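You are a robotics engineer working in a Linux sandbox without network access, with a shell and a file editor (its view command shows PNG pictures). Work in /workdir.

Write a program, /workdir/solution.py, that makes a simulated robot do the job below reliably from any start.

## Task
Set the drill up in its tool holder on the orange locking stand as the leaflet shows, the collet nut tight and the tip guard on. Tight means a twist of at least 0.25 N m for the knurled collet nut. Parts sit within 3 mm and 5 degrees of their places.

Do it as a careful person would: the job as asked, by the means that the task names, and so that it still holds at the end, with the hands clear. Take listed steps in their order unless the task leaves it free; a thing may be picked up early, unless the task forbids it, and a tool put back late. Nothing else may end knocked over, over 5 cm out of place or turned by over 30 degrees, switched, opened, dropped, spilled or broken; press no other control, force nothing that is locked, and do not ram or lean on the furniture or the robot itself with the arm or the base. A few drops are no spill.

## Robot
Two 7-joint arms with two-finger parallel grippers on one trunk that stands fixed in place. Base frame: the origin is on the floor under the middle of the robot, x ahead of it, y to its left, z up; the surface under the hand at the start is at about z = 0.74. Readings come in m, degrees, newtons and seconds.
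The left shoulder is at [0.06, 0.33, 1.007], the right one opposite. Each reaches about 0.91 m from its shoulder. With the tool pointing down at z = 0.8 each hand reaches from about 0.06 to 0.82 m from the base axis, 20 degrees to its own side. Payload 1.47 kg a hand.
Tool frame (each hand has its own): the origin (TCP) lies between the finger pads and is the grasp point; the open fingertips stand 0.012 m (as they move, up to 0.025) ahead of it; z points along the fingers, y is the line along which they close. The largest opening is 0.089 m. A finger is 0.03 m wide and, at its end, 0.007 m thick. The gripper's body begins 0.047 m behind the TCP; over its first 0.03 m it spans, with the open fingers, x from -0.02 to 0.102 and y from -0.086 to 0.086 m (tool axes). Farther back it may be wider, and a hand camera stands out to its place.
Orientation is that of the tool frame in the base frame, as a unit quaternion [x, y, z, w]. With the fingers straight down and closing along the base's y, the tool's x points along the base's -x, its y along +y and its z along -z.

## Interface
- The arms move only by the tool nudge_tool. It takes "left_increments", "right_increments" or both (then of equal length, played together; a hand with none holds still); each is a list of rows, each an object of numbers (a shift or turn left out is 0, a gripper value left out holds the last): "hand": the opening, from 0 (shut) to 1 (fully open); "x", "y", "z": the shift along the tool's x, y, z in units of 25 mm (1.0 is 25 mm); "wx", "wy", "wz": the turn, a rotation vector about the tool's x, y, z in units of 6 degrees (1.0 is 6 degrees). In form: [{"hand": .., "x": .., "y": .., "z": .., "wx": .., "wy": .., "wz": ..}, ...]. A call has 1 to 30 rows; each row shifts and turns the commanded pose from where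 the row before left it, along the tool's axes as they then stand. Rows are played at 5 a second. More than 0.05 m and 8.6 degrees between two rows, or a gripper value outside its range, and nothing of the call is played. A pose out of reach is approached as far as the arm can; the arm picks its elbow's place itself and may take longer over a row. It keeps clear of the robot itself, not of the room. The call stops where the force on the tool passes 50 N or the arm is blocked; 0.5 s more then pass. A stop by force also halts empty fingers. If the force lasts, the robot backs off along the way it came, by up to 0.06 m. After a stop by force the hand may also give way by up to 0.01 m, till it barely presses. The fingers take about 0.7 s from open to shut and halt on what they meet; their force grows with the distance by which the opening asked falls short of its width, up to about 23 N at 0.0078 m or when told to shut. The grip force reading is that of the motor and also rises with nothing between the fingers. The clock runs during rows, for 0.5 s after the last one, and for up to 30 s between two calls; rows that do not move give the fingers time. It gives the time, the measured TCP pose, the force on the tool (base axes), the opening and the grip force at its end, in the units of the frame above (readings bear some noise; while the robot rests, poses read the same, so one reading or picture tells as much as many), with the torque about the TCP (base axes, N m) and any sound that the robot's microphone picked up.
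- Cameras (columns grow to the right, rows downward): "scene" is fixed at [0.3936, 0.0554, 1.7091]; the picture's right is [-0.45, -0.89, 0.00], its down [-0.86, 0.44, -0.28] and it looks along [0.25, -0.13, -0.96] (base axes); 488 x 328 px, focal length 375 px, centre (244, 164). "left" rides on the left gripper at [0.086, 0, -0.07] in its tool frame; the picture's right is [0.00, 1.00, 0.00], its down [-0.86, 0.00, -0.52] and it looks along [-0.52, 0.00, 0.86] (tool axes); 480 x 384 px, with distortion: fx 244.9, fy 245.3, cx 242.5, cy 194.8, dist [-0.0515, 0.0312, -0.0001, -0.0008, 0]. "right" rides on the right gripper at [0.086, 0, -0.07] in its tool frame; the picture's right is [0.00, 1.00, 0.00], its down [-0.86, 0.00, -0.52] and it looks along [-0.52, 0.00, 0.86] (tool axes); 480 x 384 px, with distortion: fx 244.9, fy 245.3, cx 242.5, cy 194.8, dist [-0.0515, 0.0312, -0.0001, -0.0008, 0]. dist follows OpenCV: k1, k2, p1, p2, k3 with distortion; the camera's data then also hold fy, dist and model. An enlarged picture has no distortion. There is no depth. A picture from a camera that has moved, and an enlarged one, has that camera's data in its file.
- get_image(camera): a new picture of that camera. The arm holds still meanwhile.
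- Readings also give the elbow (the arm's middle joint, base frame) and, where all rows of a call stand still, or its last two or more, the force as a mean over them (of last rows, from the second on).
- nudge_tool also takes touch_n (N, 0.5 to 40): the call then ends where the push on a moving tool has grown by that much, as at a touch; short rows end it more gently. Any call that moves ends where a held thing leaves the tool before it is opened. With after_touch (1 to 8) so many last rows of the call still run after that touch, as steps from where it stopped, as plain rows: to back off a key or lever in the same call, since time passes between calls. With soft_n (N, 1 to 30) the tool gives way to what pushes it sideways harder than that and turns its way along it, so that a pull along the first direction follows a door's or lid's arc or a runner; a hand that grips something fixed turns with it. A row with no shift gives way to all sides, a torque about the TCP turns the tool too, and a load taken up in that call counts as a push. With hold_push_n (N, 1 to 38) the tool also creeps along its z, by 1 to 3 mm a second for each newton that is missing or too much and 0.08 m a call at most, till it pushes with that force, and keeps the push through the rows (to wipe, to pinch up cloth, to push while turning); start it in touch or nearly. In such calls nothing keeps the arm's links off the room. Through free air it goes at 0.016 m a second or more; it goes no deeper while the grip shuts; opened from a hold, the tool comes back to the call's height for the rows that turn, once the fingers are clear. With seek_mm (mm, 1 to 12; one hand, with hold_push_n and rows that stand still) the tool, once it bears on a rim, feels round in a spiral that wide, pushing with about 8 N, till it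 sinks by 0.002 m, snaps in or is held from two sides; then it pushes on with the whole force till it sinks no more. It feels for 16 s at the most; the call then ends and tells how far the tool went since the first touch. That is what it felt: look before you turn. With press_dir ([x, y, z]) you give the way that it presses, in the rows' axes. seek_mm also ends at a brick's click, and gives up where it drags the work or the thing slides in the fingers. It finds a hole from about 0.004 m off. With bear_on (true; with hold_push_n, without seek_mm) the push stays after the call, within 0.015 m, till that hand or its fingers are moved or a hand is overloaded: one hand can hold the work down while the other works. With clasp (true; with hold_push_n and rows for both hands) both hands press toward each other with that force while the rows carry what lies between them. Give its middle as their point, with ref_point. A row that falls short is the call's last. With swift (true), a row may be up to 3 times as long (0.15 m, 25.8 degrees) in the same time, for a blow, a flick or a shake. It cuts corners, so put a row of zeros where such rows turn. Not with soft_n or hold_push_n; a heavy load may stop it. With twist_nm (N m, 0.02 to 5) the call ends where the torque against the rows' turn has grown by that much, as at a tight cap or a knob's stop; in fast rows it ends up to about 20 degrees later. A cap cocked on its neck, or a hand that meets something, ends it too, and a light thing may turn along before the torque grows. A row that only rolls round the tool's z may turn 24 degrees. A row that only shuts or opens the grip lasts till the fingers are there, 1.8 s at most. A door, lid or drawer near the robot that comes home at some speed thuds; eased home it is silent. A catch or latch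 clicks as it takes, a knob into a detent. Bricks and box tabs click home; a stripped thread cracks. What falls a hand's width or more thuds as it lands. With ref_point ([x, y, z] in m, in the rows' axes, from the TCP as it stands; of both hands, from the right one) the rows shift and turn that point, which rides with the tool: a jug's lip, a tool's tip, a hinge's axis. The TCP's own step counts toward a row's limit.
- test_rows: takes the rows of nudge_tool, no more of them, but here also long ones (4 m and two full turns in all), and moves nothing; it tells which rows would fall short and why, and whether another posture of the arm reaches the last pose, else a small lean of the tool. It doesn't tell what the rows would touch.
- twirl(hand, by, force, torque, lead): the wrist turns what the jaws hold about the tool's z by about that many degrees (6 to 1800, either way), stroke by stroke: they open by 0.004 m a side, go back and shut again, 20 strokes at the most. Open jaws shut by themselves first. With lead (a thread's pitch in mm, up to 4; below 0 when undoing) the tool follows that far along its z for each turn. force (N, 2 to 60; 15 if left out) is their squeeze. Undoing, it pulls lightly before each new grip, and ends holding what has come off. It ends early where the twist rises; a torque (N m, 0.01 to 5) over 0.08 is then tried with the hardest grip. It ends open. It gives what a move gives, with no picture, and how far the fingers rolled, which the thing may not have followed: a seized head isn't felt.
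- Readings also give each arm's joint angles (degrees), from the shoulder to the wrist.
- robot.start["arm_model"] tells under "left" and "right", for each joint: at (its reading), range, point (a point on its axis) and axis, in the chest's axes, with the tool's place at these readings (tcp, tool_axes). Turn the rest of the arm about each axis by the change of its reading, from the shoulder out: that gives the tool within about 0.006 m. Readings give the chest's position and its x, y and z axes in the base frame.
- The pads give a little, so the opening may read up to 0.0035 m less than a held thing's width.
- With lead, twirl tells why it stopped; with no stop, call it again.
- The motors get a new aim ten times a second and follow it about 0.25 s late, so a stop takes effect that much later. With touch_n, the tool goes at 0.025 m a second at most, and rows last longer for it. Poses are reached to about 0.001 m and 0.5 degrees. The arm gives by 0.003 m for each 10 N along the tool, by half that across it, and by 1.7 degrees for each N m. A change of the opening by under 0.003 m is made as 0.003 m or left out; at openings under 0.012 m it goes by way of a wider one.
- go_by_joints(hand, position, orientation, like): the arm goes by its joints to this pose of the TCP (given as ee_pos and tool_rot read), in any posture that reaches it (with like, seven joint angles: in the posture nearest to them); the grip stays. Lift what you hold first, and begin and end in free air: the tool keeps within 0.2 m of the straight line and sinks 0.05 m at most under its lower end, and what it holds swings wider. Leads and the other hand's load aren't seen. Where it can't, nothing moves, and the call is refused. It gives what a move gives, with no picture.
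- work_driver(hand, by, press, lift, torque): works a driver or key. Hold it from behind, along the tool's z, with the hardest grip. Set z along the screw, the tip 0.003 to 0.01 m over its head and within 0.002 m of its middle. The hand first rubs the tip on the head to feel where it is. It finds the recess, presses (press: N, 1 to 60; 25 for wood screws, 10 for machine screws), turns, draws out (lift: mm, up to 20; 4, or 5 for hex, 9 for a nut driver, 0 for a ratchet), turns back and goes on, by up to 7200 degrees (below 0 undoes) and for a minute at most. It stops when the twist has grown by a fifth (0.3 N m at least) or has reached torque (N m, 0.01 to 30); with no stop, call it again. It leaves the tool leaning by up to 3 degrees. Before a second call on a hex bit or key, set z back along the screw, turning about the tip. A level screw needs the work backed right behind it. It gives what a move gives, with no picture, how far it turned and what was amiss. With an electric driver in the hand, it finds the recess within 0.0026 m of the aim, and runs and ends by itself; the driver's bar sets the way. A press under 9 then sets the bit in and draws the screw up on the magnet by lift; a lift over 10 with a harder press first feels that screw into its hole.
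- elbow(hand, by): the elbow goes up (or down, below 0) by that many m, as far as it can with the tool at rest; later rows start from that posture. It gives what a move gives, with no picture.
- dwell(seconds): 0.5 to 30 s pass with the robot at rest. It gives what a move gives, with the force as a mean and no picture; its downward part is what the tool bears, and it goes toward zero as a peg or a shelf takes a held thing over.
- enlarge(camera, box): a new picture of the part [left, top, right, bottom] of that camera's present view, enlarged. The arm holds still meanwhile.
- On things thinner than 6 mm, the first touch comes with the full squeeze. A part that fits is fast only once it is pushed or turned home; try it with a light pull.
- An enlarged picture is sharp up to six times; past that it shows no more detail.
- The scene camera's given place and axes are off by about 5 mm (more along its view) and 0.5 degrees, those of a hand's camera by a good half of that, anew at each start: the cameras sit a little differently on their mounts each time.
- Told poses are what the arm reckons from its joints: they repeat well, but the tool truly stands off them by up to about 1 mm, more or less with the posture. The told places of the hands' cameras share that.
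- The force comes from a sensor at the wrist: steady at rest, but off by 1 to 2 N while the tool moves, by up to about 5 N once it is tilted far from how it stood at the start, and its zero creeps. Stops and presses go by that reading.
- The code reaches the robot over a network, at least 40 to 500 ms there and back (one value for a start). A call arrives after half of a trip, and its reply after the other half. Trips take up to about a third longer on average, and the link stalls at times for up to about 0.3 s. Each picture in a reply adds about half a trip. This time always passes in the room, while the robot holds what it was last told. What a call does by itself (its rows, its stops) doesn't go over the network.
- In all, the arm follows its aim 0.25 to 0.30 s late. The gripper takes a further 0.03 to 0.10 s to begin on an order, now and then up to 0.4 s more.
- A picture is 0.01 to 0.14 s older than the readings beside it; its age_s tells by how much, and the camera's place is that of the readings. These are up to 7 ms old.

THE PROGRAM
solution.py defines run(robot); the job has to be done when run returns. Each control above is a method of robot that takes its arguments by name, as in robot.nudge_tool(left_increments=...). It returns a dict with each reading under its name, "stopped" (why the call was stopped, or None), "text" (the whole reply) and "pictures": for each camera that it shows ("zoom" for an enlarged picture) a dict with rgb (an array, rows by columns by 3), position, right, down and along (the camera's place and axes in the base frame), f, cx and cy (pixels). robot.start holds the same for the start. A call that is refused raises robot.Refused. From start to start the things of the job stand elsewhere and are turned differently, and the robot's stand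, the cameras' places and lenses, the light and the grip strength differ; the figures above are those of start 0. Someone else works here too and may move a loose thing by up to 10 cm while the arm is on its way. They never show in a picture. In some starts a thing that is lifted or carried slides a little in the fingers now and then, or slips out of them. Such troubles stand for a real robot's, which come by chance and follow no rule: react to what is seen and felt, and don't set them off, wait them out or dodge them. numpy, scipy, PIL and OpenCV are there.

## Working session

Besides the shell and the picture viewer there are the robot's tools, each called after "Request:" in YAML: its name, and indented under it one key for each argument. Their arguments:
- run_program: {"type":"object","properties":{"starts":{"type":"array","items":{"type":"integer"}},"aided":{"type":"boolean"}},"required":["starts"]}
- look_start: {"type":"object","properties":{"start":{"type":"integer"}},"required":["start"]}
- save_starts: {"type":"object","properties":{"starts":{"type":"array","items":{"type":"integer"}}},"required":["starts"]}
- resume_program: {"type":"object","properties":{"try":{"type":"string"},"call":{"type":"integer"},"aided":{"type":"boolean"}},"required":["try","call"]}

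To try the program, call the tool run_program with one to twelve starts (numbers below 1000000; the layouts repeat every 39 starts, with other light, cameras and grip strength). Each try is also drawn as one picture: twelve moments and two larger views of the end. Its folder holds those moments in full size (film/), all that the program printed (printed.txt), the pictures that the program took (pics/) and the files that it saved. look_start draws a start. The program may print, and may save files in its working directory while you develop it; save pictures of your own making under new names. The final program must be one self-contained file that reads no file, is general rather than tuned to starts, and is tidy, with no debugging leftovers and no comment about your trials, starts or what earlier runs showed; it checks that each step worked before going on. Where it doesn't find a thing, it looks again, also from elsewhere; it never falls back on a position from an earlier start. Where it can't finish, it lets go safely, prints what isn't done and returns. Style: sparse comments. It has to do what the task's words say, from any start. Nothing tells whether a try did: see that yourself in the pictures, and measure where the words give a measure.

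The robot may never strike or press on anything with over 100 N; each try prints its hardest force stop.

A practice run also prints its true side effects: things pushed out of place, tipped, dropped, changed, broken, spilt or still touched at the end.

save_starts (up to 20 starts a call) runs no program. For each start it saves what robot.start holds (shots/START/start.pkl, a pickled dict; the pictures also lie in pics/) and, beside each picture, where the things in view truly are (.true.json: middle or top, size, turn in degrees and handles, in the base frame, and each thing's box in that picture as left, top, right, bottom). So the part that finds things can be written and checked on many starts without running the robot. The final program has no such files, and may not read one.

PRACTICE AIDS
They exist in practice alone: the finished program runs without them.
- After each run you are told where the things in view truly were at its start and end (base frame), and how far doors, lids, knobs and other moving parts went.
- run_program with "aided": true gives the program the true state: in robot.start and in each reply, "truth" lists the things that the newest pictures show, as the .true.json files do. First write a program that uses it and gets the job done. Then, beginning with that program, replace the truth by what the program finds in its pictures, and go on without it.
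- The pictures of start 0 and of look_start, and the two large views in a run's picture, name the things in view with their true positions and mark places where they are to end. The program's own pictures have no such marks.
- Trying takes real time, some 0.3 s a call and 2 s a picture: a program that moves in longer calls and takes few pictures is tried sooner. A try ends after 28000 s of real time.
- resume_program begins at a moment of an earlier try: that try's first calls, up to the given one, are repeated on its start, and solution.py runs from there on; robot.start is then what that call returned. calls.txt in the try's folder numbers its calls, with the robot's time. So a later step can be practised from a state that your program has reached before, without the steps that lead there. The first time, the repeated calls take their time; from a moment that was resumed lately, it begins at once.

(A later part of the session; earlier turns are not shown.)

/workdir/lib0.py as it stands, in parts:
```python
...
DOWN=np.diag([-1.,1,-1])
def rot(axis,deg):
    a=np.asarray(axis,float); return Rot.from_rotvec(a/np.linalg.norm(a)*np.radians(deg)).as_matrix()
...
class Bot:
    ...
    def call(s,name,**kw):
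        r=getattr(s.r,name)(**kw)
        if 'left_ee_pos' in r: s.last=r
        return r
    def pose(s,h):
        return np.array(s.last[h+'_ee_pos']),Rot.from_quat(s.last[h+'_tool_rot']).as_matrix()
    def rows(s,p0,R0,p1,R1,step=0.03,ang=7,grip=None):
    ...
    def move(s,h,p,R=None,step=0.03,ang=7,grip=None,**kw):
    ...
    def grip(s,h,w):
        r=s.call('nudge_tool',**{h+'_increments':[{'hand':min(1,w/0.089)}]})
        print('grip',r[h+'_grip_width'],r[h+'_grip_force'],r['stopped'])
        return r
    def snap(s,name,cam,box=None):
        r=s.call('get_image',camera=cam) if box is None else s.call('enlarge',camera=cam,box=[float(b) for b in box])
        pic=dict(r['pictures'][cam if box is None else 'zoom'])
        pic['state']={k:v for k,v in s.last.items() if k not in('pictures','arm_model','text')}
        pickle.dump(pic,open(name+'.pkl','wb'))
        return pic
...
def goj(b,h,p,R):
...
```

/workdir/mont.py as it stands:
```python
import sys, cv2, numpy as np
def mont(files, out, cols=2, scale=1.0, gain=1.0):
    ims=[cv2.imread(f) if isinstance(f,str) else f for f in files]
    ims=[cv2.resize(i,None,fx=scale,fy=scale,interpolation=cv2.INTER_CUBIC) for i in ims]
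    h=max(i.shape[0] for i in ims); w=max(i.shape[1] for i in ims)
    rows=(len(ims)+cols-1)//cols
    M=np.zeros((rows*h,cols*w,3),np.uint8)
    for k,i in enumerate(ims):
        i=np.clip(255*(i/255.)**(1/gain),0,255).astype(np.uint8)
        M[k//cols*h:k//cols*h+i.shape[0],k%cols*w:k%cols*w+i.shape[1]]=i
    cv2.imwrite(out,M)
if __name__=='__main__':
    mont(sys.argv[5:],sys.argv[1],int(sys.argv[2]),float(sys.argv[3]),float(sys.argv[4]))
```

View /workdir/v/a.png

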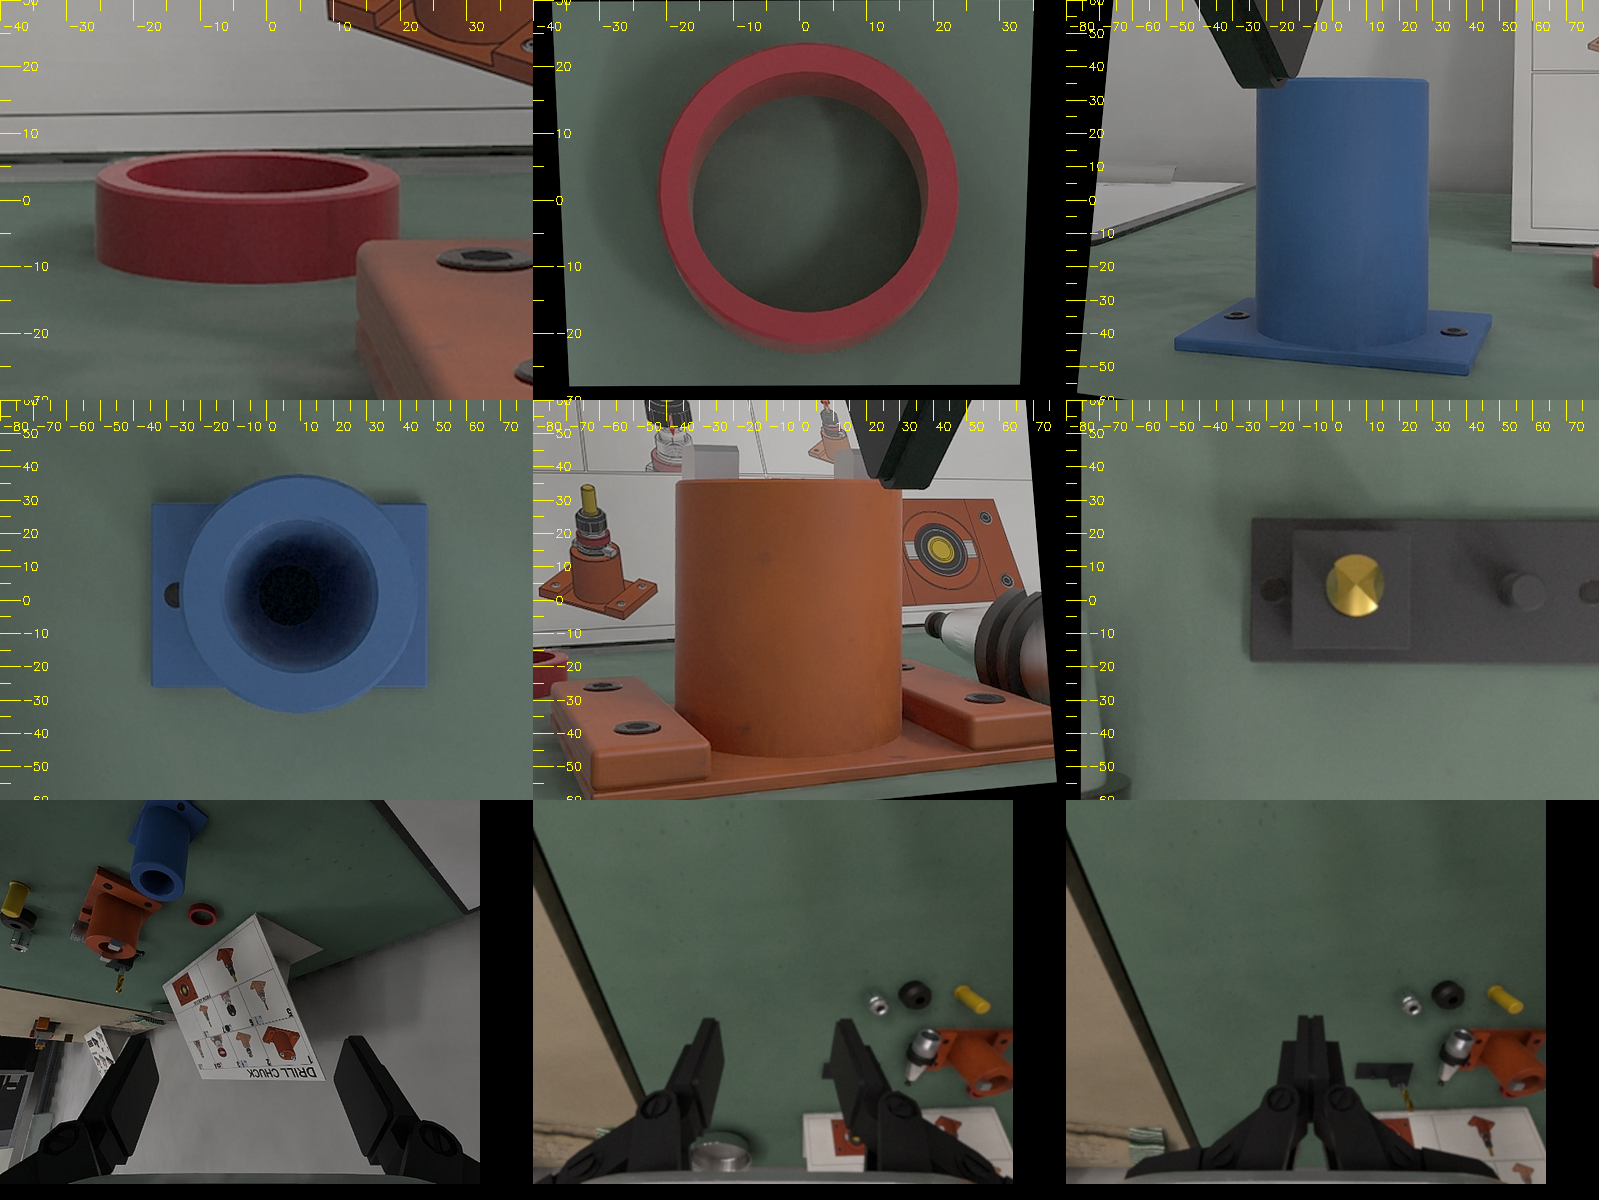

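View /workdir/v/b.png

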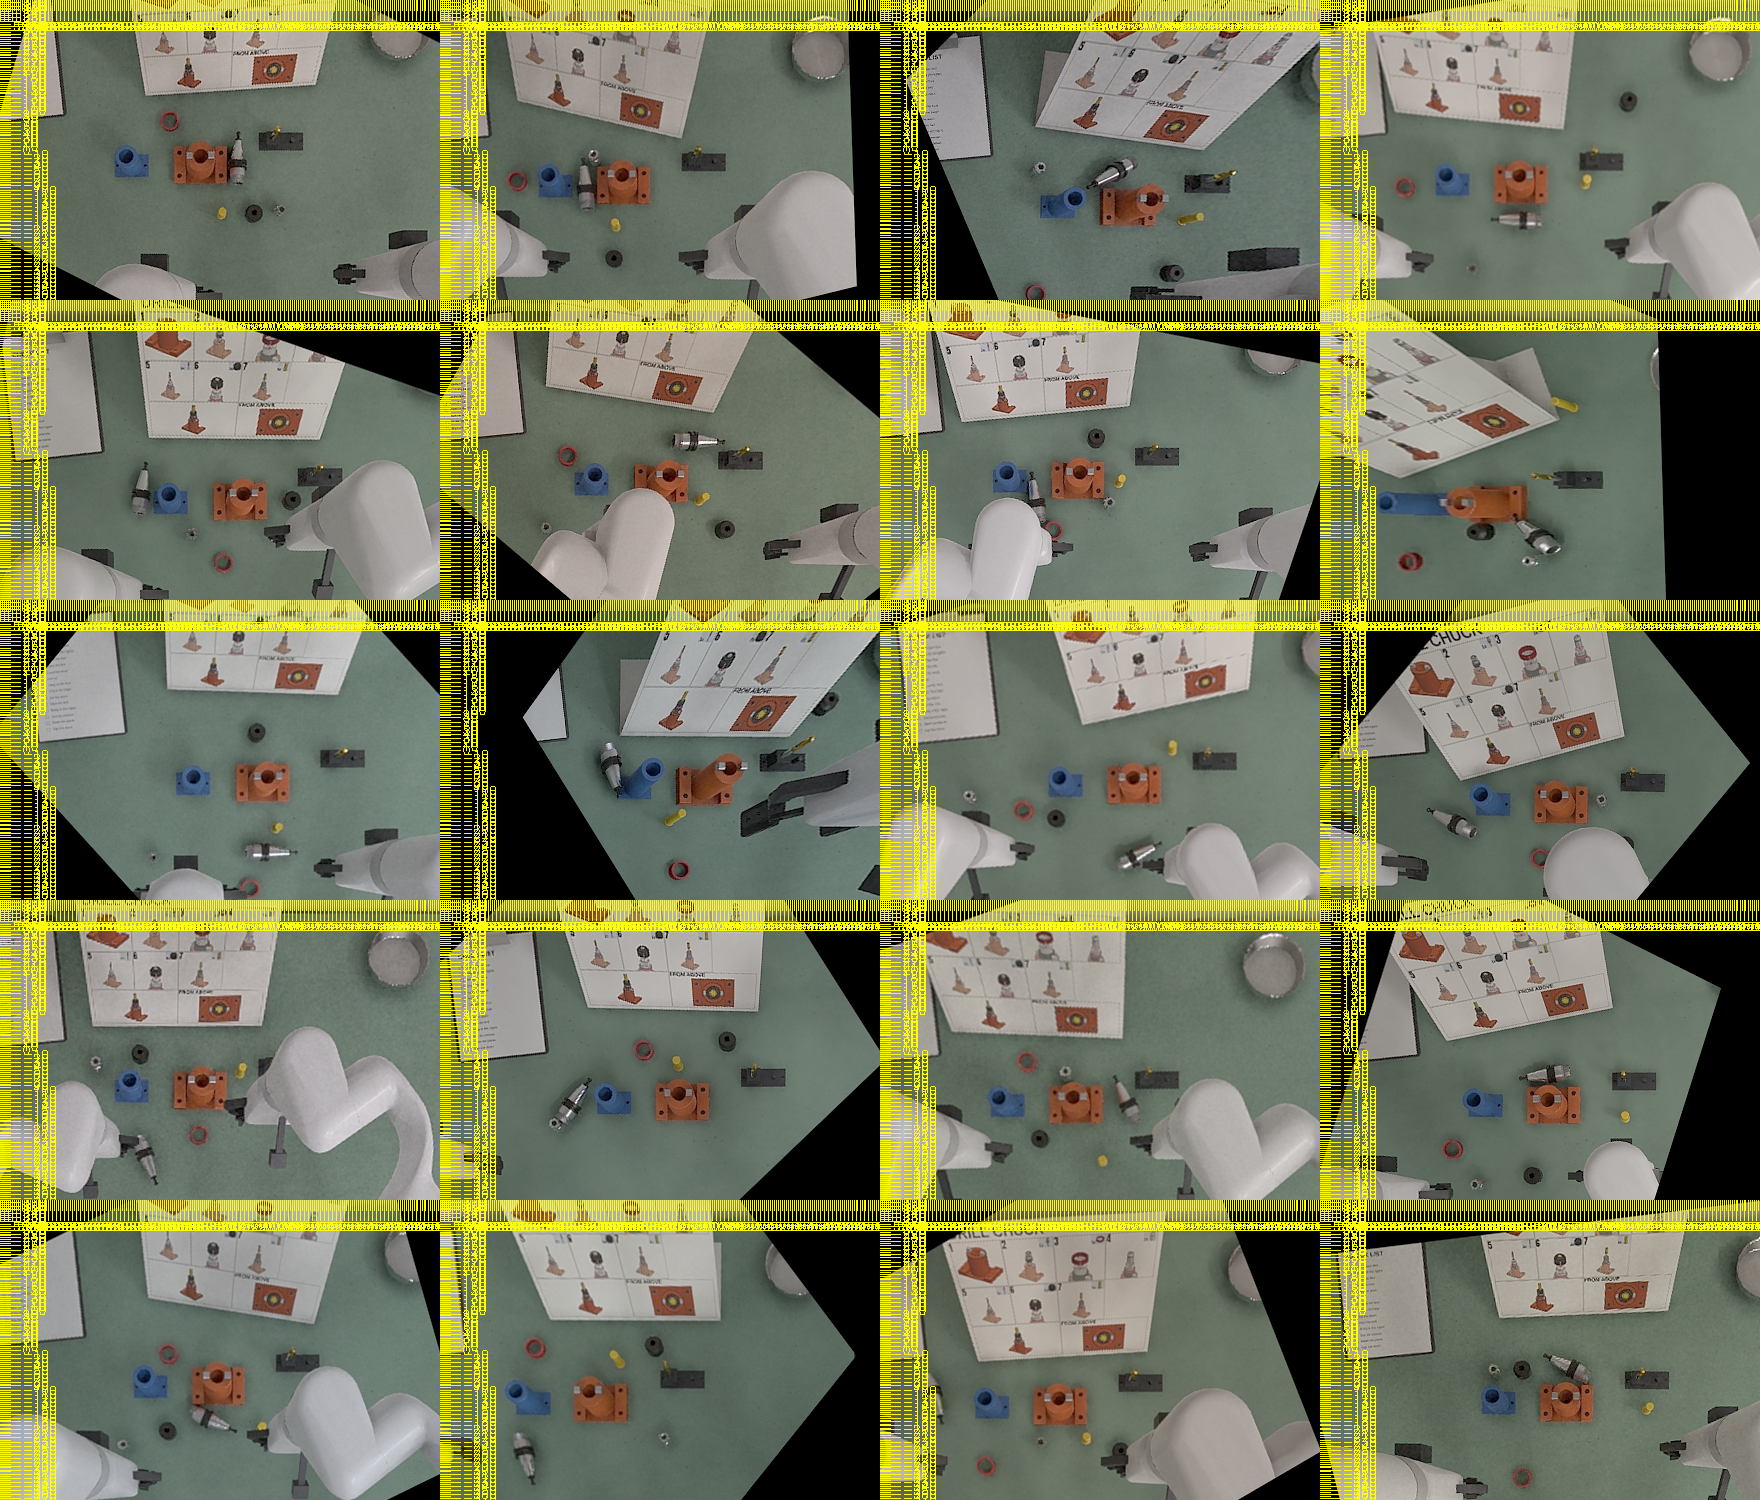

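```bash
cd /workdir; cat >> lib0.py <<'EOF'
def tip(w): return -0.030+np.sqrt(0.055**2-(w/2-0.009)**2)
def show(b,h,tag=''):
    r=b.last;p,R=b.pose(h)
    print(tag,p,'F',r.get(h+'_mean force',r[h+'_contact_force']),'T',r[h+'_wrist_torque'],'w',r[h+'_grip_width'],r[h+'_grip_force'],r['stopped'],[ (k,r[k]) for k in r if not k.startswith(('left_','right_','chest')) and k not in('text','pictures','stopped','truth','clock') and 'allow a turn' not in k])
def tr(b,name):
    r=b.call('get_image',camera='scene')
    for t in r.get('truth',[]):
        if name in t['name']: print('   TRUE',t)
def truth(b,name):
    return [t for t in b.r.start['truth'] if name in t['name']][0]
def settle(b,h,p,R):
    for i in range(4):
        p0,R0=b.pose(h)
        if np.linalg.norm(p0-p)<.0005: break
        b.call('nudge_tool',**{h+'_increments':b.rows(p0,R0,np.array(p),R)})
EOF
cat lib0.py > solution.py; cat >> solution.py <<'EOF'
def run(robot):
    b=Bot(robot);h='right'
    S=np.array([.63,-.10,0])
    goj(b,'left',[0.35,0.42,1.05],rot(Z,60)@DOWN)
    t=truth(b,'holder');a=rot(Z,t['yaw'])@X;O=np.array(t['centre'])+.010*a;O[2]=.7615
    th=np.radians(20);zt=-np.cos(th)*Z-np.sin(th)*a;xt=np.cos(th)*a-np.sin(th)*Z
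    R=np.c_[xt,np.cross(zt,xt),zt];p=O+.019*a+zt*(.008-tip(.046))
    b.grip(h,.058)
    goj(b,h,p+.12*Z,R);show(b,h)
    b.move(h,p+.02*Z,R);b.move(h,p,R,touch_n=4);show(b,h,'at')
    b.snap('h_pre',h,[0,0,480,384])
    b.grip(h,0);show(b,h,'gripped')
    b.snap('h_grip',h,[0,0,480,384])
    p0,R0=b.pose(h);H=np.c_[Z,np.cross(a,Z),a];Rh=R0.T@H;ph=R0.T@(O-p0)
    b.move(h,p+.15*Z,R);b.call('dwell',seconds=.5);show(b,h,'lifted');tr(b,'holder')
    b.snap('h_lift',h,[0,0,480,384])
    H2=np.c_[-Y,X,Z];R2=H2@Rh.T;p2=S+[0,0,.820]-R2@ph
    goj(b,h,p2+.12*Z,R2);b.call('dwell',seconds=.5);show(b,h,'over');tr(b,'holder')
    b.snap('h_over',h,[0,0,480,384])
    b.move(h,p2+.03*Z,R2,step=.01);settle(b,h,p2+.03*Z,R2);b.snap('h_near',h,[0,0,480,384])
    b.move(h,p2-.006*Z,R2,step=.002,touch_n=8);b.call('dwell',seconds=.5);show(b,h,'in');print('goal',p2);tr(b,'holder')
    b.grip(h,.06);show(b,h);tr(b,'holder')
    p0,R0=b.pose(h);b.move(h,p0-.06*R0[:,2]);b.snap('h_done',h,[0,0,480,384]);b.move(h,p0-.06*R0[:,2]+.12*Z)
EOF
```

```text
(no output)
```

Request:
run_program:
  starts: [8]
  aided: true

```text
start 8: the program ran to its end; ended at 30 s after 27 calls; force stops 0; side effects: none; picture: runs/006_start8/film.png
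truly, at the start (base frame, m): tool holder middle [0.459, -0.121, 0.762], turned 89.0 degrees; marking ring middle [0.371, -0.07, 0.746], turned -68.0 degrees; collet middle [0.447, 0.166, 0.76], turned -62.0 degrees; drill bit middle [0.69, -0.275, 0.786], turned 180.0 degrees; tip guard middle [0.518, -0.134, 0.764], turned 162.0 degrees; knurled collet nut middle [0.753, -0.086, 0.753], turned 94.0 degrees
truly, at the end (base frame, m): tool holder middle [0.63, -0.1, 0.809], turned 90.0 degrees; marking ring middle [0.371, -0.07, 0.746], turned -68.0 degrees; collet middle [0.447, 0.166, 0.76], turned -62.0 degrees; drill bit middle [0.69, -0.275, 0.786], turned 180.0 degrees; tip guard middle [0.518, -0.134, 0.764], turned 162.0 degrees; knurled collet nut middle [0.753, -0.086, 0.753], turned 94.0 degrees; leaflet middle [0.951, -0.081, 0.873], turned -92.0 degrees
4582 -0.0863  0.7759] err mm [-1.3968  0.5105  0.1276] deg 0.19 None F [-0.1, -0.1, 0.0] q [34.4, 25.3, 3.6, 116.5, -21.7, 53.0, -35.8] t 8.6
at [ 0.4582 -0.0863  0.7759] F [-0.1, -0.1, 0.0] T [0.03, 0.0, 0.01] w 0.058 0.1 None []
grip 0.046 27.5 None
gripped [ 0.4586 -0.0867  0.7761] F [0.27, -0.17, -0.02] T [0.03, 0.03, 0.0] w 0.046 27.5 None []
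move right [ 0.4599 -0.0868  0.9243] err mm [ 0.3032  0.0105 -1.4724] deg 0.25 None F [-0.1, 0.1, -6.1] q [33.3, 11.8, 5.7, 108.8, -17.0, 73.4, -43.2] t 12.3
lifted [ 0.4602 -0.0863  0.9253] F [0.03, 0.12, -5.57] T [0.08, 0.01, 0.0] w 0.046 27.8 None []
   TRUE {'name': 'tool holder', 'centre': [0.46, -0.12, 0.911], 'size': [0.043, 0.046, 0.125], 'yaw': 156.0, 'tilt': 90, 'foot_top_z': [0.889, 0.933]}
goj right [ 0.6289 -0.1142  0.9639] err [-0.1014  0.4    -0.3878] 0.42 None [  -8.   29.   10.   99.   71.   74. -125.] [-7.3, 28.8, 9.2, 99.4, 70.8, 74.1, -124.9] dt 2.9
over [ 0.6294 -0.1144  0.9635] F [-0.82, -0.16, -5.27] T [-0.06, -0.04, -0.12] w 0.046 27.3 None []
   TRUE {'name': 'tool holder', 'centre': [0.63, -0.1, 0.929], 'size': [0.043, 0.046, 0.125], 'yaw': 90.0, 'tilt': 0, 'foot_top_z': [0.866, 0.992]}
move right [ 0.629  -0.1153  0.8753] err mm [-0.0014 -0.7     1.0122] deg 0.25 None F [-1.1, -0.2, -5.3] q [-7.4, 38.5, 9.6, 98.5, 71.7, 71.3, -133.6] t 19.8
move right [ 0.6292 -0.1145  0.844 ] err mm [0.1986 0.1    5.7122] deg 0.17 stopped in row 18 (right hand): the force on the tool changed by as much as was asked; the commanded pose now lies on the row's line, as far along as the tool got F [-1.0, -0.5, -3.9] q [-7.4, 42.1, 9.8, 97.9, 72.4, 69.8, -136.4] t 24.9
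in [ 0.6292 -0.1145  0.844 ] F [-0.9, -0.5, -4.21] T [-0.06, -0.04, -0.11] w 0.046 27.4 None []
goal [ 0.629  -0.1146  0.8443]
   TRUE {'name': 'tool holder', 'centre': [0.63, -0.1, 0.81], 'size': [0.043, 0.046, 0.125], 'yaw': 90.0, 'tilt': 0, 'foot_top_z': [0.747, 0.872]}
grip 0.0595 0.0 None
 [ 0.6293 -0.1145  0.8442] F [-0.98, -0.17, -0.75] T [-0.03, -0.04, -0.14] w 0.0595 0.0 None []
   TRUE {'name': 'tool holder', 'centre': [0.63, -0.1, 0.809], 'size': [0.043, 0.046, 0.125], 'yaw': 90.0, 'tilt': 0, 'foot_top_z': [0.747, 0.872]}
move right [ 0.6277 -0.1705  0.8644] err mm [-1.0299  0.4062 -0.2455] deg 0.10 None F [-1.2, 0.3, -0.1] q [-12.0, 39.8, 7.8, 98.0, 68.7, 75.6, -135.4] t 28.0
move right [ 0.6294 -0.1713  0.9845] err mm [ 0.6701 -0.3938 -0.1455] deg 0.16 None F [-0.8, 0.1, -0.1] q [-13.3, 27.9, 8.5, 97.4, 67.2, 80.6, -123.7] t 29.7
```

```bash
cd /workdir; D=$(ls -d runs/* | tail -1); cat $D/printed.txt | head -24; tail -1 $D/calls.txt; python3 mont.py v/a.png 4 1 1.4 $D/pics/*zoom.png
```

```text
goj left [0.35   0.42   1.0501] err [0.  0.  0.1] 0.16 None [ -15.  -35.   -2.  134.   -1.   80. -136.] [-14.3, -34.6, -2.2, 134.3, -1.3, 80.2, -135.9] dt 2.0
grip 0.058 0.0 None
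goj right [ 0.4599 -0.0868  0.8958] err [0.3032 0.0105 0.0276] 0.18 None [ 34.  14.   4. 111. -17.  69. -42.] [34.4, 13.6, 4.3, 111.4, -17.7, 69.0, -41.9] dt 2.7
 [ 0.4599 -0.0868  0.8958] F [0.2, 0.0, -0.3] T [-0.02, 0.03, 0.0] w 0.058 0.1 None []
move right [ 0.4598 -0.0867  0.7954] err mm [ 0.2032  0.1105 -0.3724] deg 0.41 None F [0.3, 0.3, -0.2] q [33.9, 23.3, 3.9, 115.6, -20.3, 56.0, -37.7] t 7.3
move right [ 0.4582 -0.0863  0.7759] err mm [-1.3968  0.5105  0.1276] deg 0.19 None F [-0.1, -0.1, 0.0] q [34.4, 25.3, 3.6, 116.5, -21.7, 53.0, -35.8] t 8.6
at [ 0.4582 -0.0863  0.7759] F [-0.1, -0.1, 0.0] T [0.03, 0.0, 0.01] w 0.058 0.1 None []
grip 0.046 27.5 None
gripped [ 0.4586 -0.0867  0.7761] F [0.27, -0.17, -0.02] T [0.03, 0.03, 0.0] w 0.046 27.5 None []
move right [ 0.4599 -0.0868  0.9243] err mm [ 0.3032  0.0105 -1.4724] deg 0.25 None F [-0.1, 0.1, -6.1] q [33.3, 11.8, 5.7, 108.8, -17.0, 73.4, -43.2] t 12.3
lifted [ 0.4602 -0.0863  0.9253] F [0.03, 0.12, -5.57] T [0.08, 0.01, 0.0] w 0.046 27.8 None []
   TRUE {'name': 'tool holder', 'centre': [0.46, -0.12, 0.911], 'size': [0.043, 0.046, 0.125], 'yaw': 156.0, 'tilt': 90, 'foot_top_z': [0.889, 0.933]}
goj right [ 0.6289 -0.1142  0.9639] err [-0.1014  0.4    -0.3878] 0.42 None [  -8.   29.   10.   99.   71.   74. -125.] [-7.3, 28.8, 9.2, 99.4, 70.8, 74.1, -124.9] dt 2.9
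over [ 0.6294 -0.1144  0.9635] F [-0.82, -0.16, -5.27] T [-0.06, -0.04, -0.12] w 0.046 27.3 None []
   TRUE {'name': 'tool holder', 'centre': [0.63, -0.1, 0.929], 'size': [0.043, 0.046, 0.125], 'yaw': 90.0, 'tilt': 0, 'foot_top_z': [0.866, 0.992]}
move right [ 0.629  -0.1153  0.8753] err mm [-0.0014 -0.7     1.0122] deg 0.25 None F [-1.1, -0.2, -5.3] q [-7.4, 38.5, 9.6, 98.5, 71.7, 71.3, -133.6] t 19.8
move right [ 0.6292 -0.1145  0.844 ] err mm [0.1986 0.1    5.7122] deg 0.17 stopped in row 18 (right hand): the force on the tool changed by as much as was asked; the commanded pose now lies on the row's line, as far along as the tool got F [-1.0, -0.5, -3.9] q [-7.4, 42.1, 9.8, 97.9, 72.4, 69.8, -136.4] t 24.9
in [ 0.6292 -0.1145  0.844 ] F [-0.9, -0.5, -4.21] T [-0.06, -0.04, -0.11] w 0.046 27.4 None []
goal [ 0.629  -0.1146  0.8443]
   TRUE {'name': 'tool holder', 'centre': [0.63, -0.1, 0.81], 'size': [0.043, 0.046, 0.125], 'yaw': 90.0, 'tilt': 0, 'foot_top_z': [0.747, 0.872]}
grip 0.0595 0.0 None
 [ 0.6293 -0.1145  0.8442] F [-0.98, -0.17, -0.75] T [-0.03, -0.04, -0.14] w 0.0595 0.0 None []
   TRUE {'name': 'tool holder', 'centre': [0.63, -0.1, 0.809], 'size': [0.043, 0.046, 0.125], 'yaw': 90.0, 'tilt': 0, 'foot_top_z': [0.747, 0.872]}
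move right [ 0.6277 -0.1705  0.8644] err mm [-1.0299  0.4062 -0.2455] deg 0.10 None F [-1.2, 0.3, -0.1] q [-12.0, 39.8, 7.8, 98.0, 68.7, 75.6, -135.4] t 28.0
27 29.7 s nudge_tool
```

View /workdir/v/a.png

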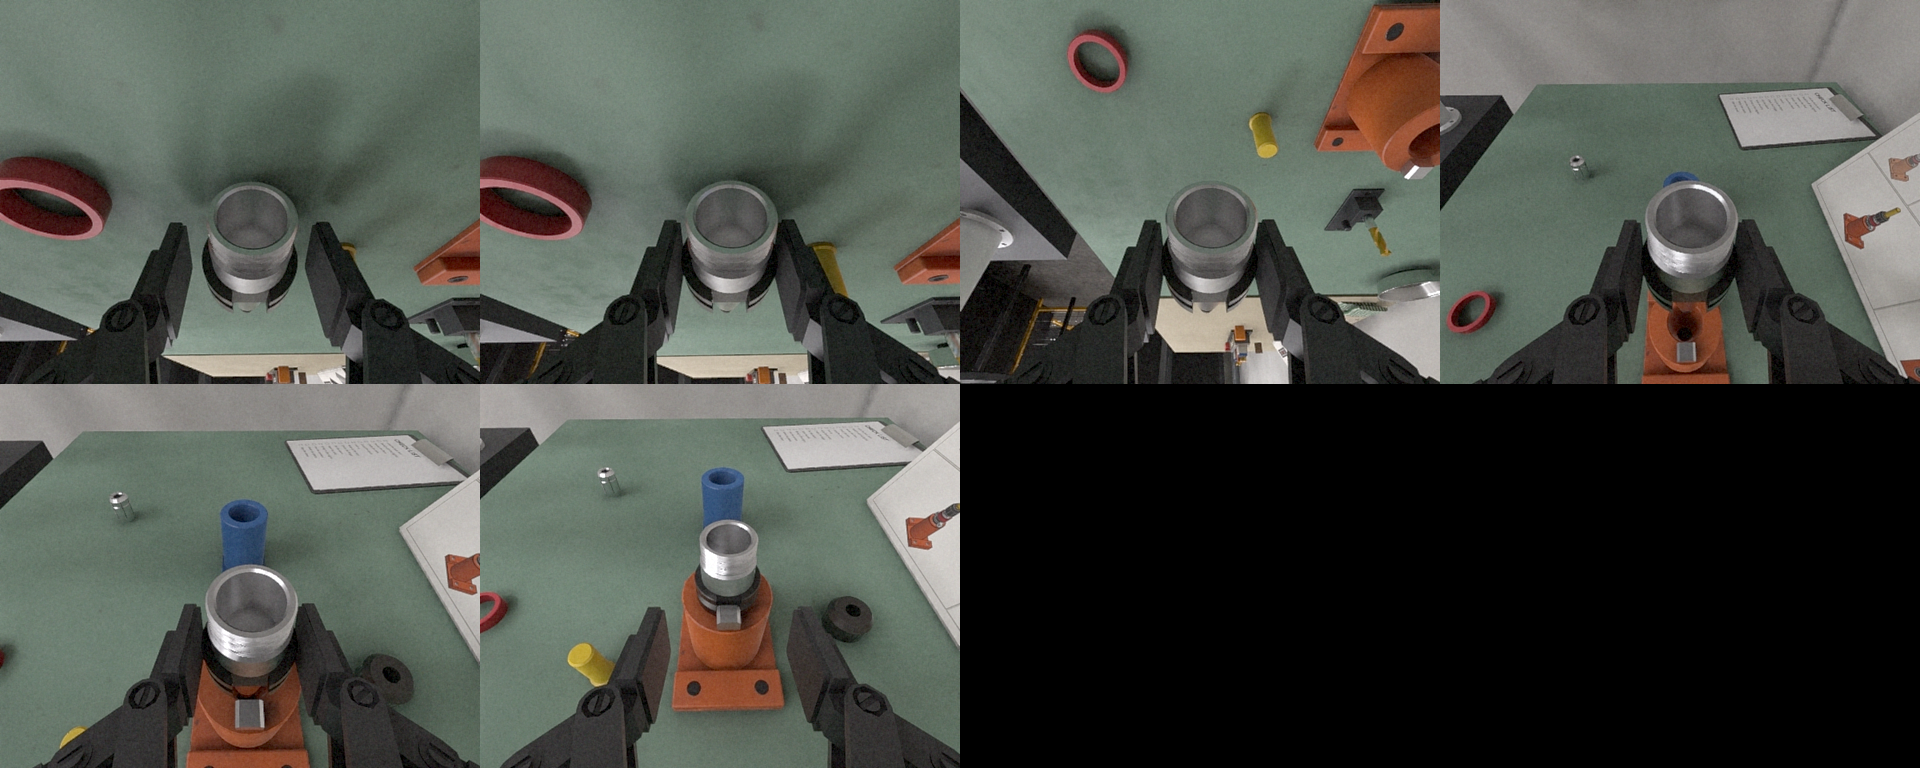

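```bash
cd /workdir; cat >> lib0.py <<'EOF'
def gR(yaw,lean=0):
    return rot(Z,yaw)@rot(Y,-lean)@np.diag([1.,-1,-1])
def pickplace(b,h,name,C,w,depth_z,S,zs,zend,zover,yaw=0,lean=0,yaw2=0,touch=6,op=.012):
    """C: base point; depth_z: fingertip height over the base; zs: expected seat of the base"""
    R=gR(yaw,lean);p=np.array(C)+Z*depth_z-R[:,2]*tip(w)
    b.grip(h,w+op)
    goj(b,h,p+.10*Z,R)
    b.snap(name+'_look',h,[120,96,360,288])
    b.move(h,p+.015*Z,R);settle(b,h,p+.015*Z,R);b.move(h,p,R,touch_n=4);settle(b,h,p,R);show(b,h,'at')
    b.grip(h,0);show(b,h,'gripped')
    p0,R0=b.pose(h);ph=R0.T@(C-p0)
    b.move(h,p+.13*Z,R);b.call('dwell',seconds=.5);show(b,h,'lifted');tr(b,name)
    R2=gR(yaw2,lean);p2=S-R2@ph
    goj(b,h,p2+(zover+.02)*Z,R2);b.move(h,p2+zover*Z,R2);settle(b,h,p2+zover*Z,R2);b.call('dwell',seconds=.5);show(b,h,'over');tr(b,name)
    b.snap(name+'_over',h,[120,96,360,288])
    r=b.move(h,p2+zend*Z,R2,step=.003,touch_n=touch);b.call('dwell',seconds=.5);show(b,h,'in');print('base z',(b.pose(h)[0]+R2@ph)[2]);tr(b,name)
    b.snap(name+'_in',h,[120,96,360,288])
def leave(b,h,name,w):
    b.grip(h,w);tr(b,name)
    p0,R0=b.pose(h);b.move(h,p0+.06*Z);b.snap(name+'_done',h,[120,96,360,288])
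EOF
cat lib0.py > solution.py; cat >> solution.py <<'EOF'
def run(robot):
    b=Bot(robot);h='right'
    S=np.array([.63,-.10,0])
    pickplace(b,h,'ring',np.array([.371,-.07,.74]),.0455,.003,S,.84,.835,.882,30,0,20)
    leave(b,h,'ring',.058)
    pickplace(b,h,'collet',np.array([.447,.166,.74]),.026,.028,S,.84,.835,.882,50,0,20)
    leave(b,h,'collet',.04)
    pickplace(b,h,'drill',np.array([.69,-.275,.744]),.012,.057,S,.84,.835,.895,0,0,20)
    leave(b,h,'drill',.03)
EOF
```

```text
(no output)
```

Request:
resume_program:
  try: "006_start8"
  call: 27
  aided: true

```text
start 8: the program ran to its end; ended at 112 s after 86 calls; force stops 0; side effects: none; picture: runs/007_start8/film.png
truly, at the start (base frame, m): tool holder middle [0.459, -0.121, 0.762], turned 89.0 degrees; marking ring middle [0.371, -0.07, 0.746], turned -68.0 degrees; collet middle [0.447, 0.166, 0.76], turned -62.0 degrees; drill bit middle [0.69, -0.275, 0.786], turned 180.0 degrees; tip guard middle [0.518, -0.134, 0.764], turned 162.0 degrees; knurled collet nut middle [0.753, -0.086, 0.753], turned 94.0 degrees
truly, at the end (base frame, m): tool holder middle [0.63, -0.1, 0.809], turned 90.0 degrees; marking ring middle [0.63, -0.1, 0.844], turned -77.0 degrees; collet middle [0.63, -0.1, 0.864], turned -86.0 degrees; drill bit middle [0.63, -0.1, 0.886], turned -160.0 degrees; tip guard middle [0.518, -0.134, 0.764], turned 162.0 degrees; knurled collet nut middle [0.753, -0.086, 0.753], turned 94.0 degrees; leaflet middle [0.951, -0.081, 0.873], turned -92.0 degrees
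.6898 -0.2749  0.926 ] err [-0.2     0.1     0.0819] 0.28 None [ 5. 34.  0. 76. -0. 70.  5.] [5.2, 34.1, -0.2, 76.4, 0.2, 69.4, 5.1] dt 1.1
move right [ 0.6903 -0.2757  0.8414] err mm [ 0.3    -0.7     0.4819] deg 0.16 None F [-0.2, -0.4, -0.1] q [5.1, 38.8, -0.2, 83.0, 0.2, 58.2, 4.9] t 88.2
move right [ 0.6896 -0.2751  0.8254] err mm [-0.4    -0.1    -0.5181] deg 0.16 None F [-0.3, 0.0, -0.3] q [5.2, 40.0, -0.2, 83.7, 0.2, 56.4, 5.0] t 90.9
at [ 0.6898 -0.2751  0.8259] F [-0.1, 0.1, -0.2] T [-0.01, -0.02, 0.0] w 0.0237 0.0 None []
grip 0.012 27.9 None
gripped [ 0.6898 -0.2752  0.8259] F [-0.12, -0.14, -0.09] T [-0.04, -0.01, 0.01] w 0.012 27.9 None []
move right [ 0.6904 -0.2747  0.9561] err mm [0.4    0.3    0.1819] deg 0.16 None F [-0.3, 0.1, -1.1] q [5.2, 33.8, -0.2, 72.0, 0.1, 74.3, 5.0] t 94.4
lifted [ 0.6906 -0.2747  0.956 ] F [-0.16, -0.17, -1.08] T [0.02, -0.02, 0.0] w 0.012 27.8 None []
   TRUE {'name': 'drill bit', 'centre': [0.691, -0.274, 0.917], 'size': [0.012, 0.012, 0.085], 'yaw': 180.0, 'tilt': 0, 'foot_top_z': [0.874, 0.959]}
goj right [ 0.6302 -0.1004  0.9973] err [0.2628 0.0104 0.4006] 0.23 None [22. 29.  0. 73. -0. 78.  2.] [21.5, 28.7, 0.7, 73.2, -0.3, 77.9, 2.0] dt 1.2
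move right [ 0.6306 -0.1016  0.9767] err mm [ 0.6628 -1.1896 -0.1994] deg 0.22 None F [0.1, 0.0, -0.9] q [21.4, 29.2, 0.7, 75.7, -0.5, 75.3, 2.0] t 98.2
over [ 0.6298 -0.1008  0.9772] F [-0.1, -0.36, -0.82] T [0.05, 0.01, 0.0] w 0.012 27.7 None []
   TRUE {'name': 'drill bit', 'centre': [0.63, -0.1, 0.938], 'size': [0.012, 0.012, 0.085], 'yaw': -160.0, 'tilt': 0, 'foot_top_z': [0.895, 0.98]}
move right [ 0.6312 -0.1     0.926 ] err mm [1.2628 0.4104 9.1006] deg 0.35 stopped in row 21 (right hand): the force on the tool changed by as much as was asked; the commanded pose now lies on the row's line, as far along as the tool got F [-0.4, -0.4, 0.7] q [21.3, 30.2, 0.9, 82.7, -0.5, 66.8, 2.2] t 108.2
in [ 0.6306 -0.1007  0.9258] F [-0.05, 0.01, 0.07] T [0.01, -0.04, 0.0] w 0.012 27.7 None []
base z 0.8439005641988716
   TRUE {'name': 'drill bit', 'centre': [0.63, -0.1, 0.887], 'size': [0.012, 0.012, 0.085], 'yaw': -160.0, 'tilt': 1, 'foot_top_z': [0.844, 0.929]}
grip 0.0296 0.1 None
   TRUE {'name': 'drill bit', 'centre': [0.63, -0.1, 0.886], 'size': [0.012, 0.012, 0.085], 'yaw': -160.0, 'tilt': 0, 'foot_top_z': [0.844, 0.929]}
move right [ 0.6303 -0.1008  0.9856] err mm [-0.3 -0.1 -0.2] deg 0.00 None F [-0.2, -0.1, -0.6] q [21.2, 28.5, 1.0, 75.4, -0.5, 75.7, 2.2] t 112.2
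```

```bash
cd /workdir; D=$(ls -d runs/* | tail -1); cat $D/printed.txt | grep -v '^goj\|^move\|^grip ' | cut -c1-220; tail -1 $D/calls.txt; python3 mont.py v/a.png 4 1 1.4 $D/pics/*zoom.png
```

```text
at [ 0.371  -0.0699  0.7665] F [0.1, -0.1, 0.2] T [0.01, 0.01, 0.0] w 0.0564 0.1 None []
gripped [ 0.371  -0.07    0.7666] F [0.05, -0.13, 0.12] T [-0.01, 0.01, 0.0] w 0.0456 27.5 None []
lifted [ 0.3708 -0.0701  0.8955] F [-0.2, -0.11, -0.24] T [0.03, -0.04, 0.01] w 0.0456 27.4 None []
   TRUE {'name': 'marking ring', 'centre': [0.37, -0.07, 0.875], 'size': [0.046, 0.046, 0.012], 'yaw': -68.0, 'tilt': 0, 'foot_top_z': [0.869, 0.881]}
over [ 0.6303 -0.1001  0.9085] F [-0.35, -0.12, -0.32] T [0.02, -0.05, 0.0] w 0.0456 27.7 None []
   TRUE {'name': 'marking ring', 'centre': [0.63, -0.1, 0.888], 'size': [0.046, 0.046, 0.012], 'yaw': -78.0, 'tilt': 0, 'foot_top_z': [0.882, 0.894]}
in [ 0.6311 -0.0997  0.8644] F [-1.38, -0.46, 4.11] T [-0.03, 0.02, 0.01] w 0.0456 27.8 None []
base z 0.8378005321436788
   TRUE {'name': 'marking ring', 'centre': [0.63, -0.1, 0.844], 'size': [0.046, 0.046, 0.012], 'yaw': -77.0, 'tilt': 0, 'foot_top_z': [0.838, 0.85]}
   TRUE {'name': 'marking ring', 'centre': [0.63, -0.1, 0.844], 'size': [0.046, 0.046, 0.012], 'yaw': -78.0, 'tilt': 0, 'foot_top_z': [0.838, 0.85]}
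at [0.4471 0.1659 0.793 ] F [-0.1, -0.1, -0.4] T [0.01, -0.01, 0.0] w 0.0376 0.1 None []
gripped [0.4467 0.1665 0.7933] F [-0.11, -0.22, -0.12] T [0.04, -0.01, 0.0] w 0.0256 28.1 None []
lifted [0.4471 0.1664 0.9222] F [-0.15, -0.04, -1.51] T [-0.01, -0.03, 0.0] w 0.0256 27.9 None []
   TRUE {'name': 'collet', 'centre': [0.447, 0.166, 0.889], 'size': [0.026, 0.026, 0.04], 'yaw': -61.0, 'tilt': 1, 'foot_top_z': [0.869, 0.91]}
   TRUE {'name': 'knurled collet nut', 'centre': [0.753, -0.086, 0.753], 'size': [0.043, 0.043, 0.026], 'yaw': 94.0, 'tilt': 0, 'foot_top_z': [0.74, 0.766]}
over [ 0.6289 -0.0996  0.9346] F [0.19, -0.42, -1.47] T [0.06, 0.03, 0.0] w 0.0256 27.9 None []
   TRUE {'name': 'collet', 'centre': [0.629, -0.099, 0.902], 'size': [0.026, 0.026, 0.04], 'yaw': -91.0, 'tilt': 1, 'foot_top_z': [0.881, 0.922]}
   TRUE {'name': 'knurled collet nut', 'centre': [0.753, -0.086, 0.753], 'size': [0.043, 0.043, 0.026], 'yaw': 94.0, 'tilt': 0, 'foot_top_z': [0.74, 0.766]}
in [ 0.6313 -0.0996  0.8968] F [1.05, -1.47, -0.29] T [-0.09, -0.07, -0.01] w 0.0252 27.4 None []
base z 0.8435
   TRUE {'name': 'collet', 'centre': [0.63, -0.099, 0.864], 'size': [0.026, 0.026, 0.04], 'yaw': -87.0, 'tilt': 0, 'foot_top_z': [0.844, 0.884]}
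   TRUE {'name': 'knurled collet nut', 'centre': [0.753, -0.086, 0.753], 'size': [0.043, 0.043, 0.026], 'yaw': 94.0, 'tilt': 0, 'foot_top_z': [0.74, 0.766]}
   TRUE {'name': 'collet', 'centre': [0.63, -0.099, 0.864], 'size': [0.026, 0.026, 0.04], 'yaw': -87.0, 'tilt': 0, 'foot_top_z': [0.844, 0.884]}
   TRUE {'name': 'knurled collet nut', 'centre': [0.753, -0.086, 0.753], 'size': [0.043, 0.043, 0.026], 'yaw': 94.0, 'tilt': 0, 'foot_top_z': [0.74, 0.766]}
at [ 0.6898 -0.2751  0.8259] F [-0.1, 0.1, -0.2] T [-0.01, -0.02, 0.0] w 0.0237 0.0 None []
gripped [ 0.6898 -0.2752  0.8259] F [-0.12, -0.14, -0.09] T [-0.04, -0.01, 0.01] w 0.012 27.9 None []
lifted [ 0.6906 -0.2747  0.956 ] F [-0.16, -0.17, -1.08] T [0.02, -0.02, 0.0] w 0.012 27.8 None []
   TRUE {'name': 'drill bit', 'centre': [0.691, -0.274, 0.917], 'size': [0.012, 0.012, 0.085], 'yaw': 180.0, 'tilt': 0, 'foot_top_z': [0.874, 0.959]}
over [ 0.6298 -0.1008  0.9772] F [-0.1, -0.36, -0.82] T [0.05, 0.01, 0.0] w 0.012 27.7 None []
   TRUE {'name': 'drill bit', 'centre': [0.63, -0.1, 0.938], 'size': [0.012, 0.012, 0.085], 'yaw': -160.0, 'tilt': 0, 'foot_top_z': [0.895, 0.98]}
in [ 0.6306 -0.1007  0.9258] F [-0.05, 0.01, 0.07] T [0.01, -0.04, 0.0] w 0.012 27.7 None []
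base z 0.8439005641988716
   TRUE {'name': 'drill bit', 'centre': [0.63, -0.1, 0.887], 'size': [0.012, 0.012, 0.085], 'yaw': -160.0, 'tilt': 1, 'foot_top_z': [0.844, 0.929]}
   TRUE {'name': 'drill bit', 'centre': [0.63, -0.1, 0.886], 'size': [0.012, 0.012, 0.085], 'yaw': -160.0, 'tilt': 0, 'foot_top_z': [0.844, 0.929]}
113 112.2 s enlarge
```

View /workdir/v/a.png

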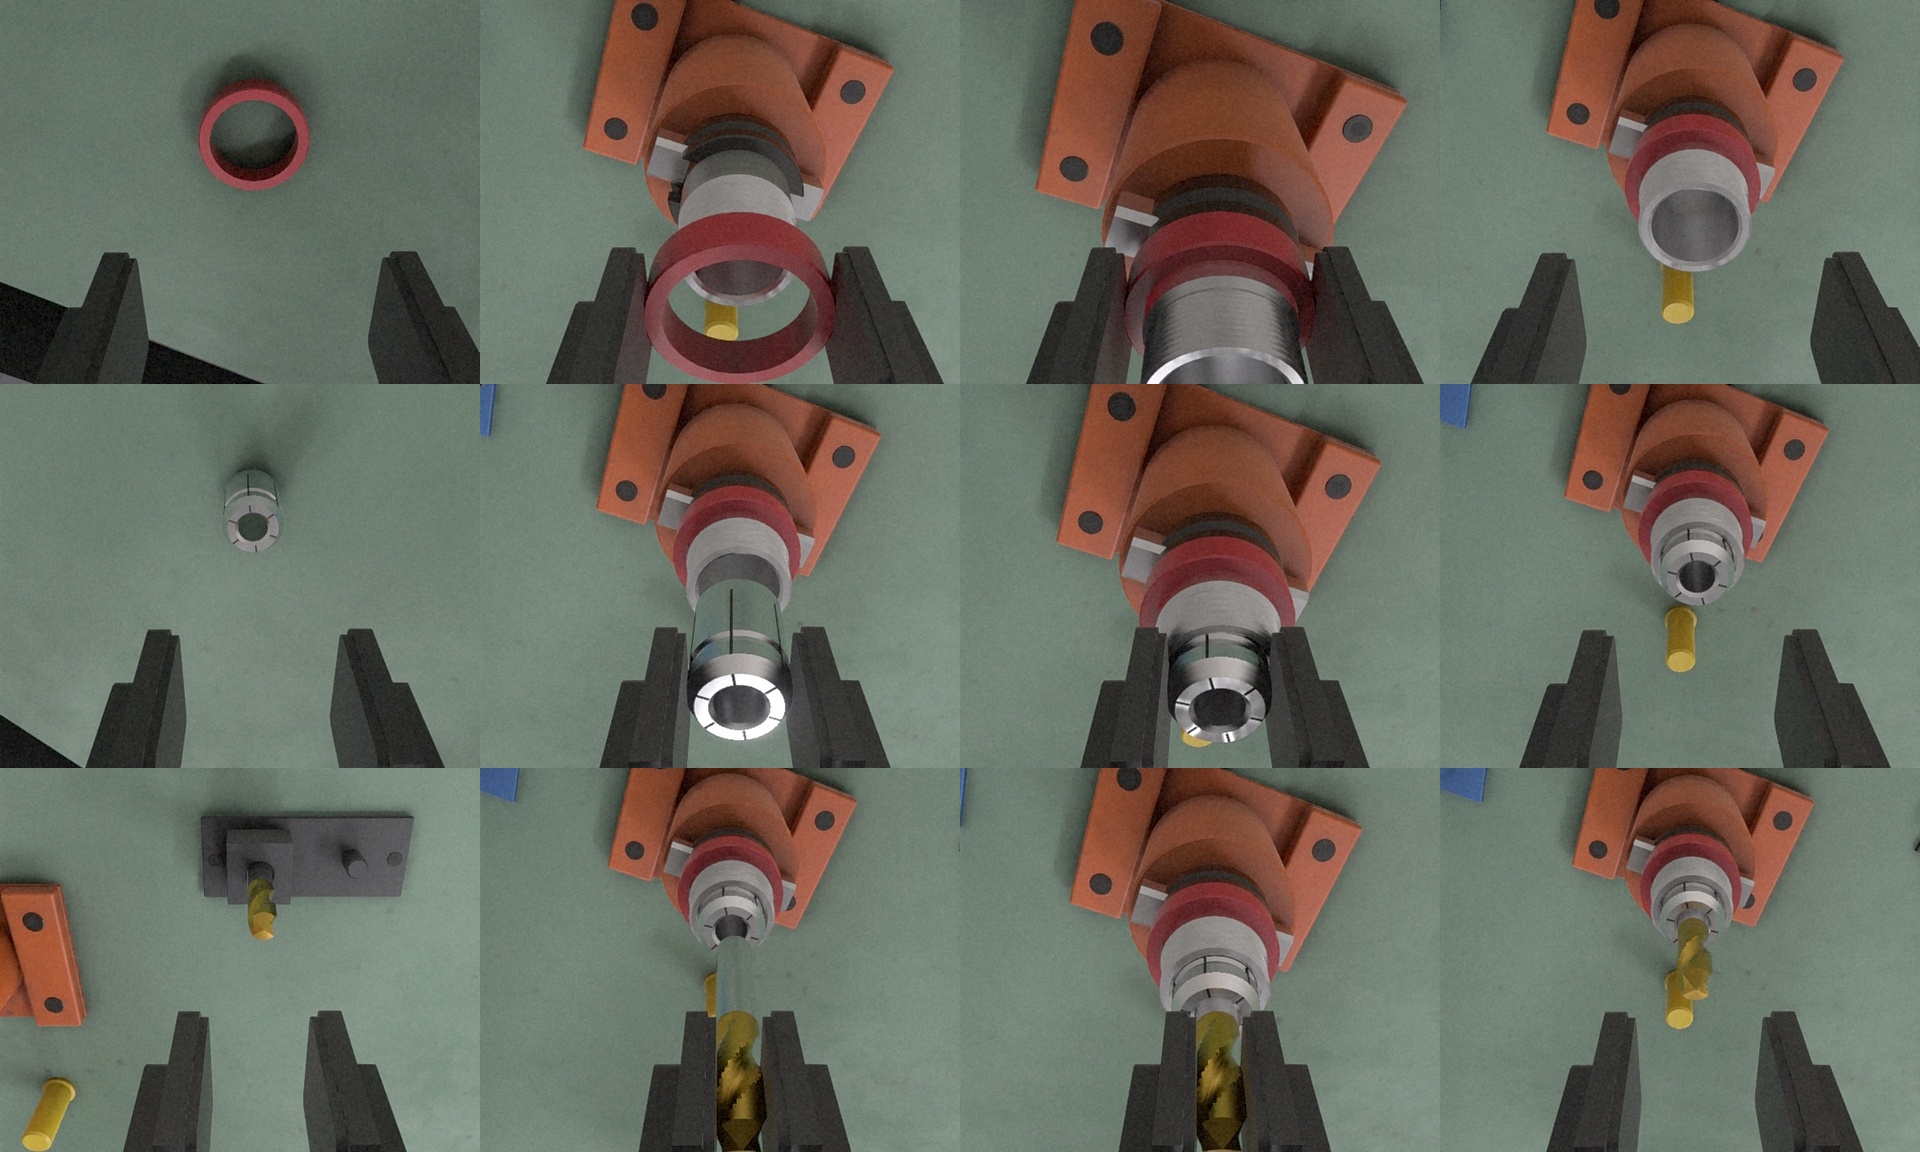

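```bash
cd /workdir; cat lib0.py > solution.py; cat >> solution.py <<'EOF'
def run(robot):
    b=Bot(robot);h='right'
    S=np.array([.63,-.10,0])
    pickplace(b,h,'nut',np.array([.753,-.086,.74]),.043,.007,S,.84,.85,.938,20,12,20,touch=4)
    leave(b,h,'nut',.056)
    R=gR(20);p=S+Z*(.873+tip(.043))
    goj(b,h,p+.05*Z,R);b.move(h,p,R,touch_n=4);settle(b,h,p,R);show(b,h,'at nut')
    r=b.call('twirl',hand=h,by=360,force=15,lead=1.5);show(b,h,'tw');print(r['text'][:600]);tr(b,'nut')
    r=b.call('twirl',hand=h,by=1800,force=15,torque=.35,lead=1.5);show(b,h,'tw');tr(b,'nut')
EOF
```

```text
(no output)
```

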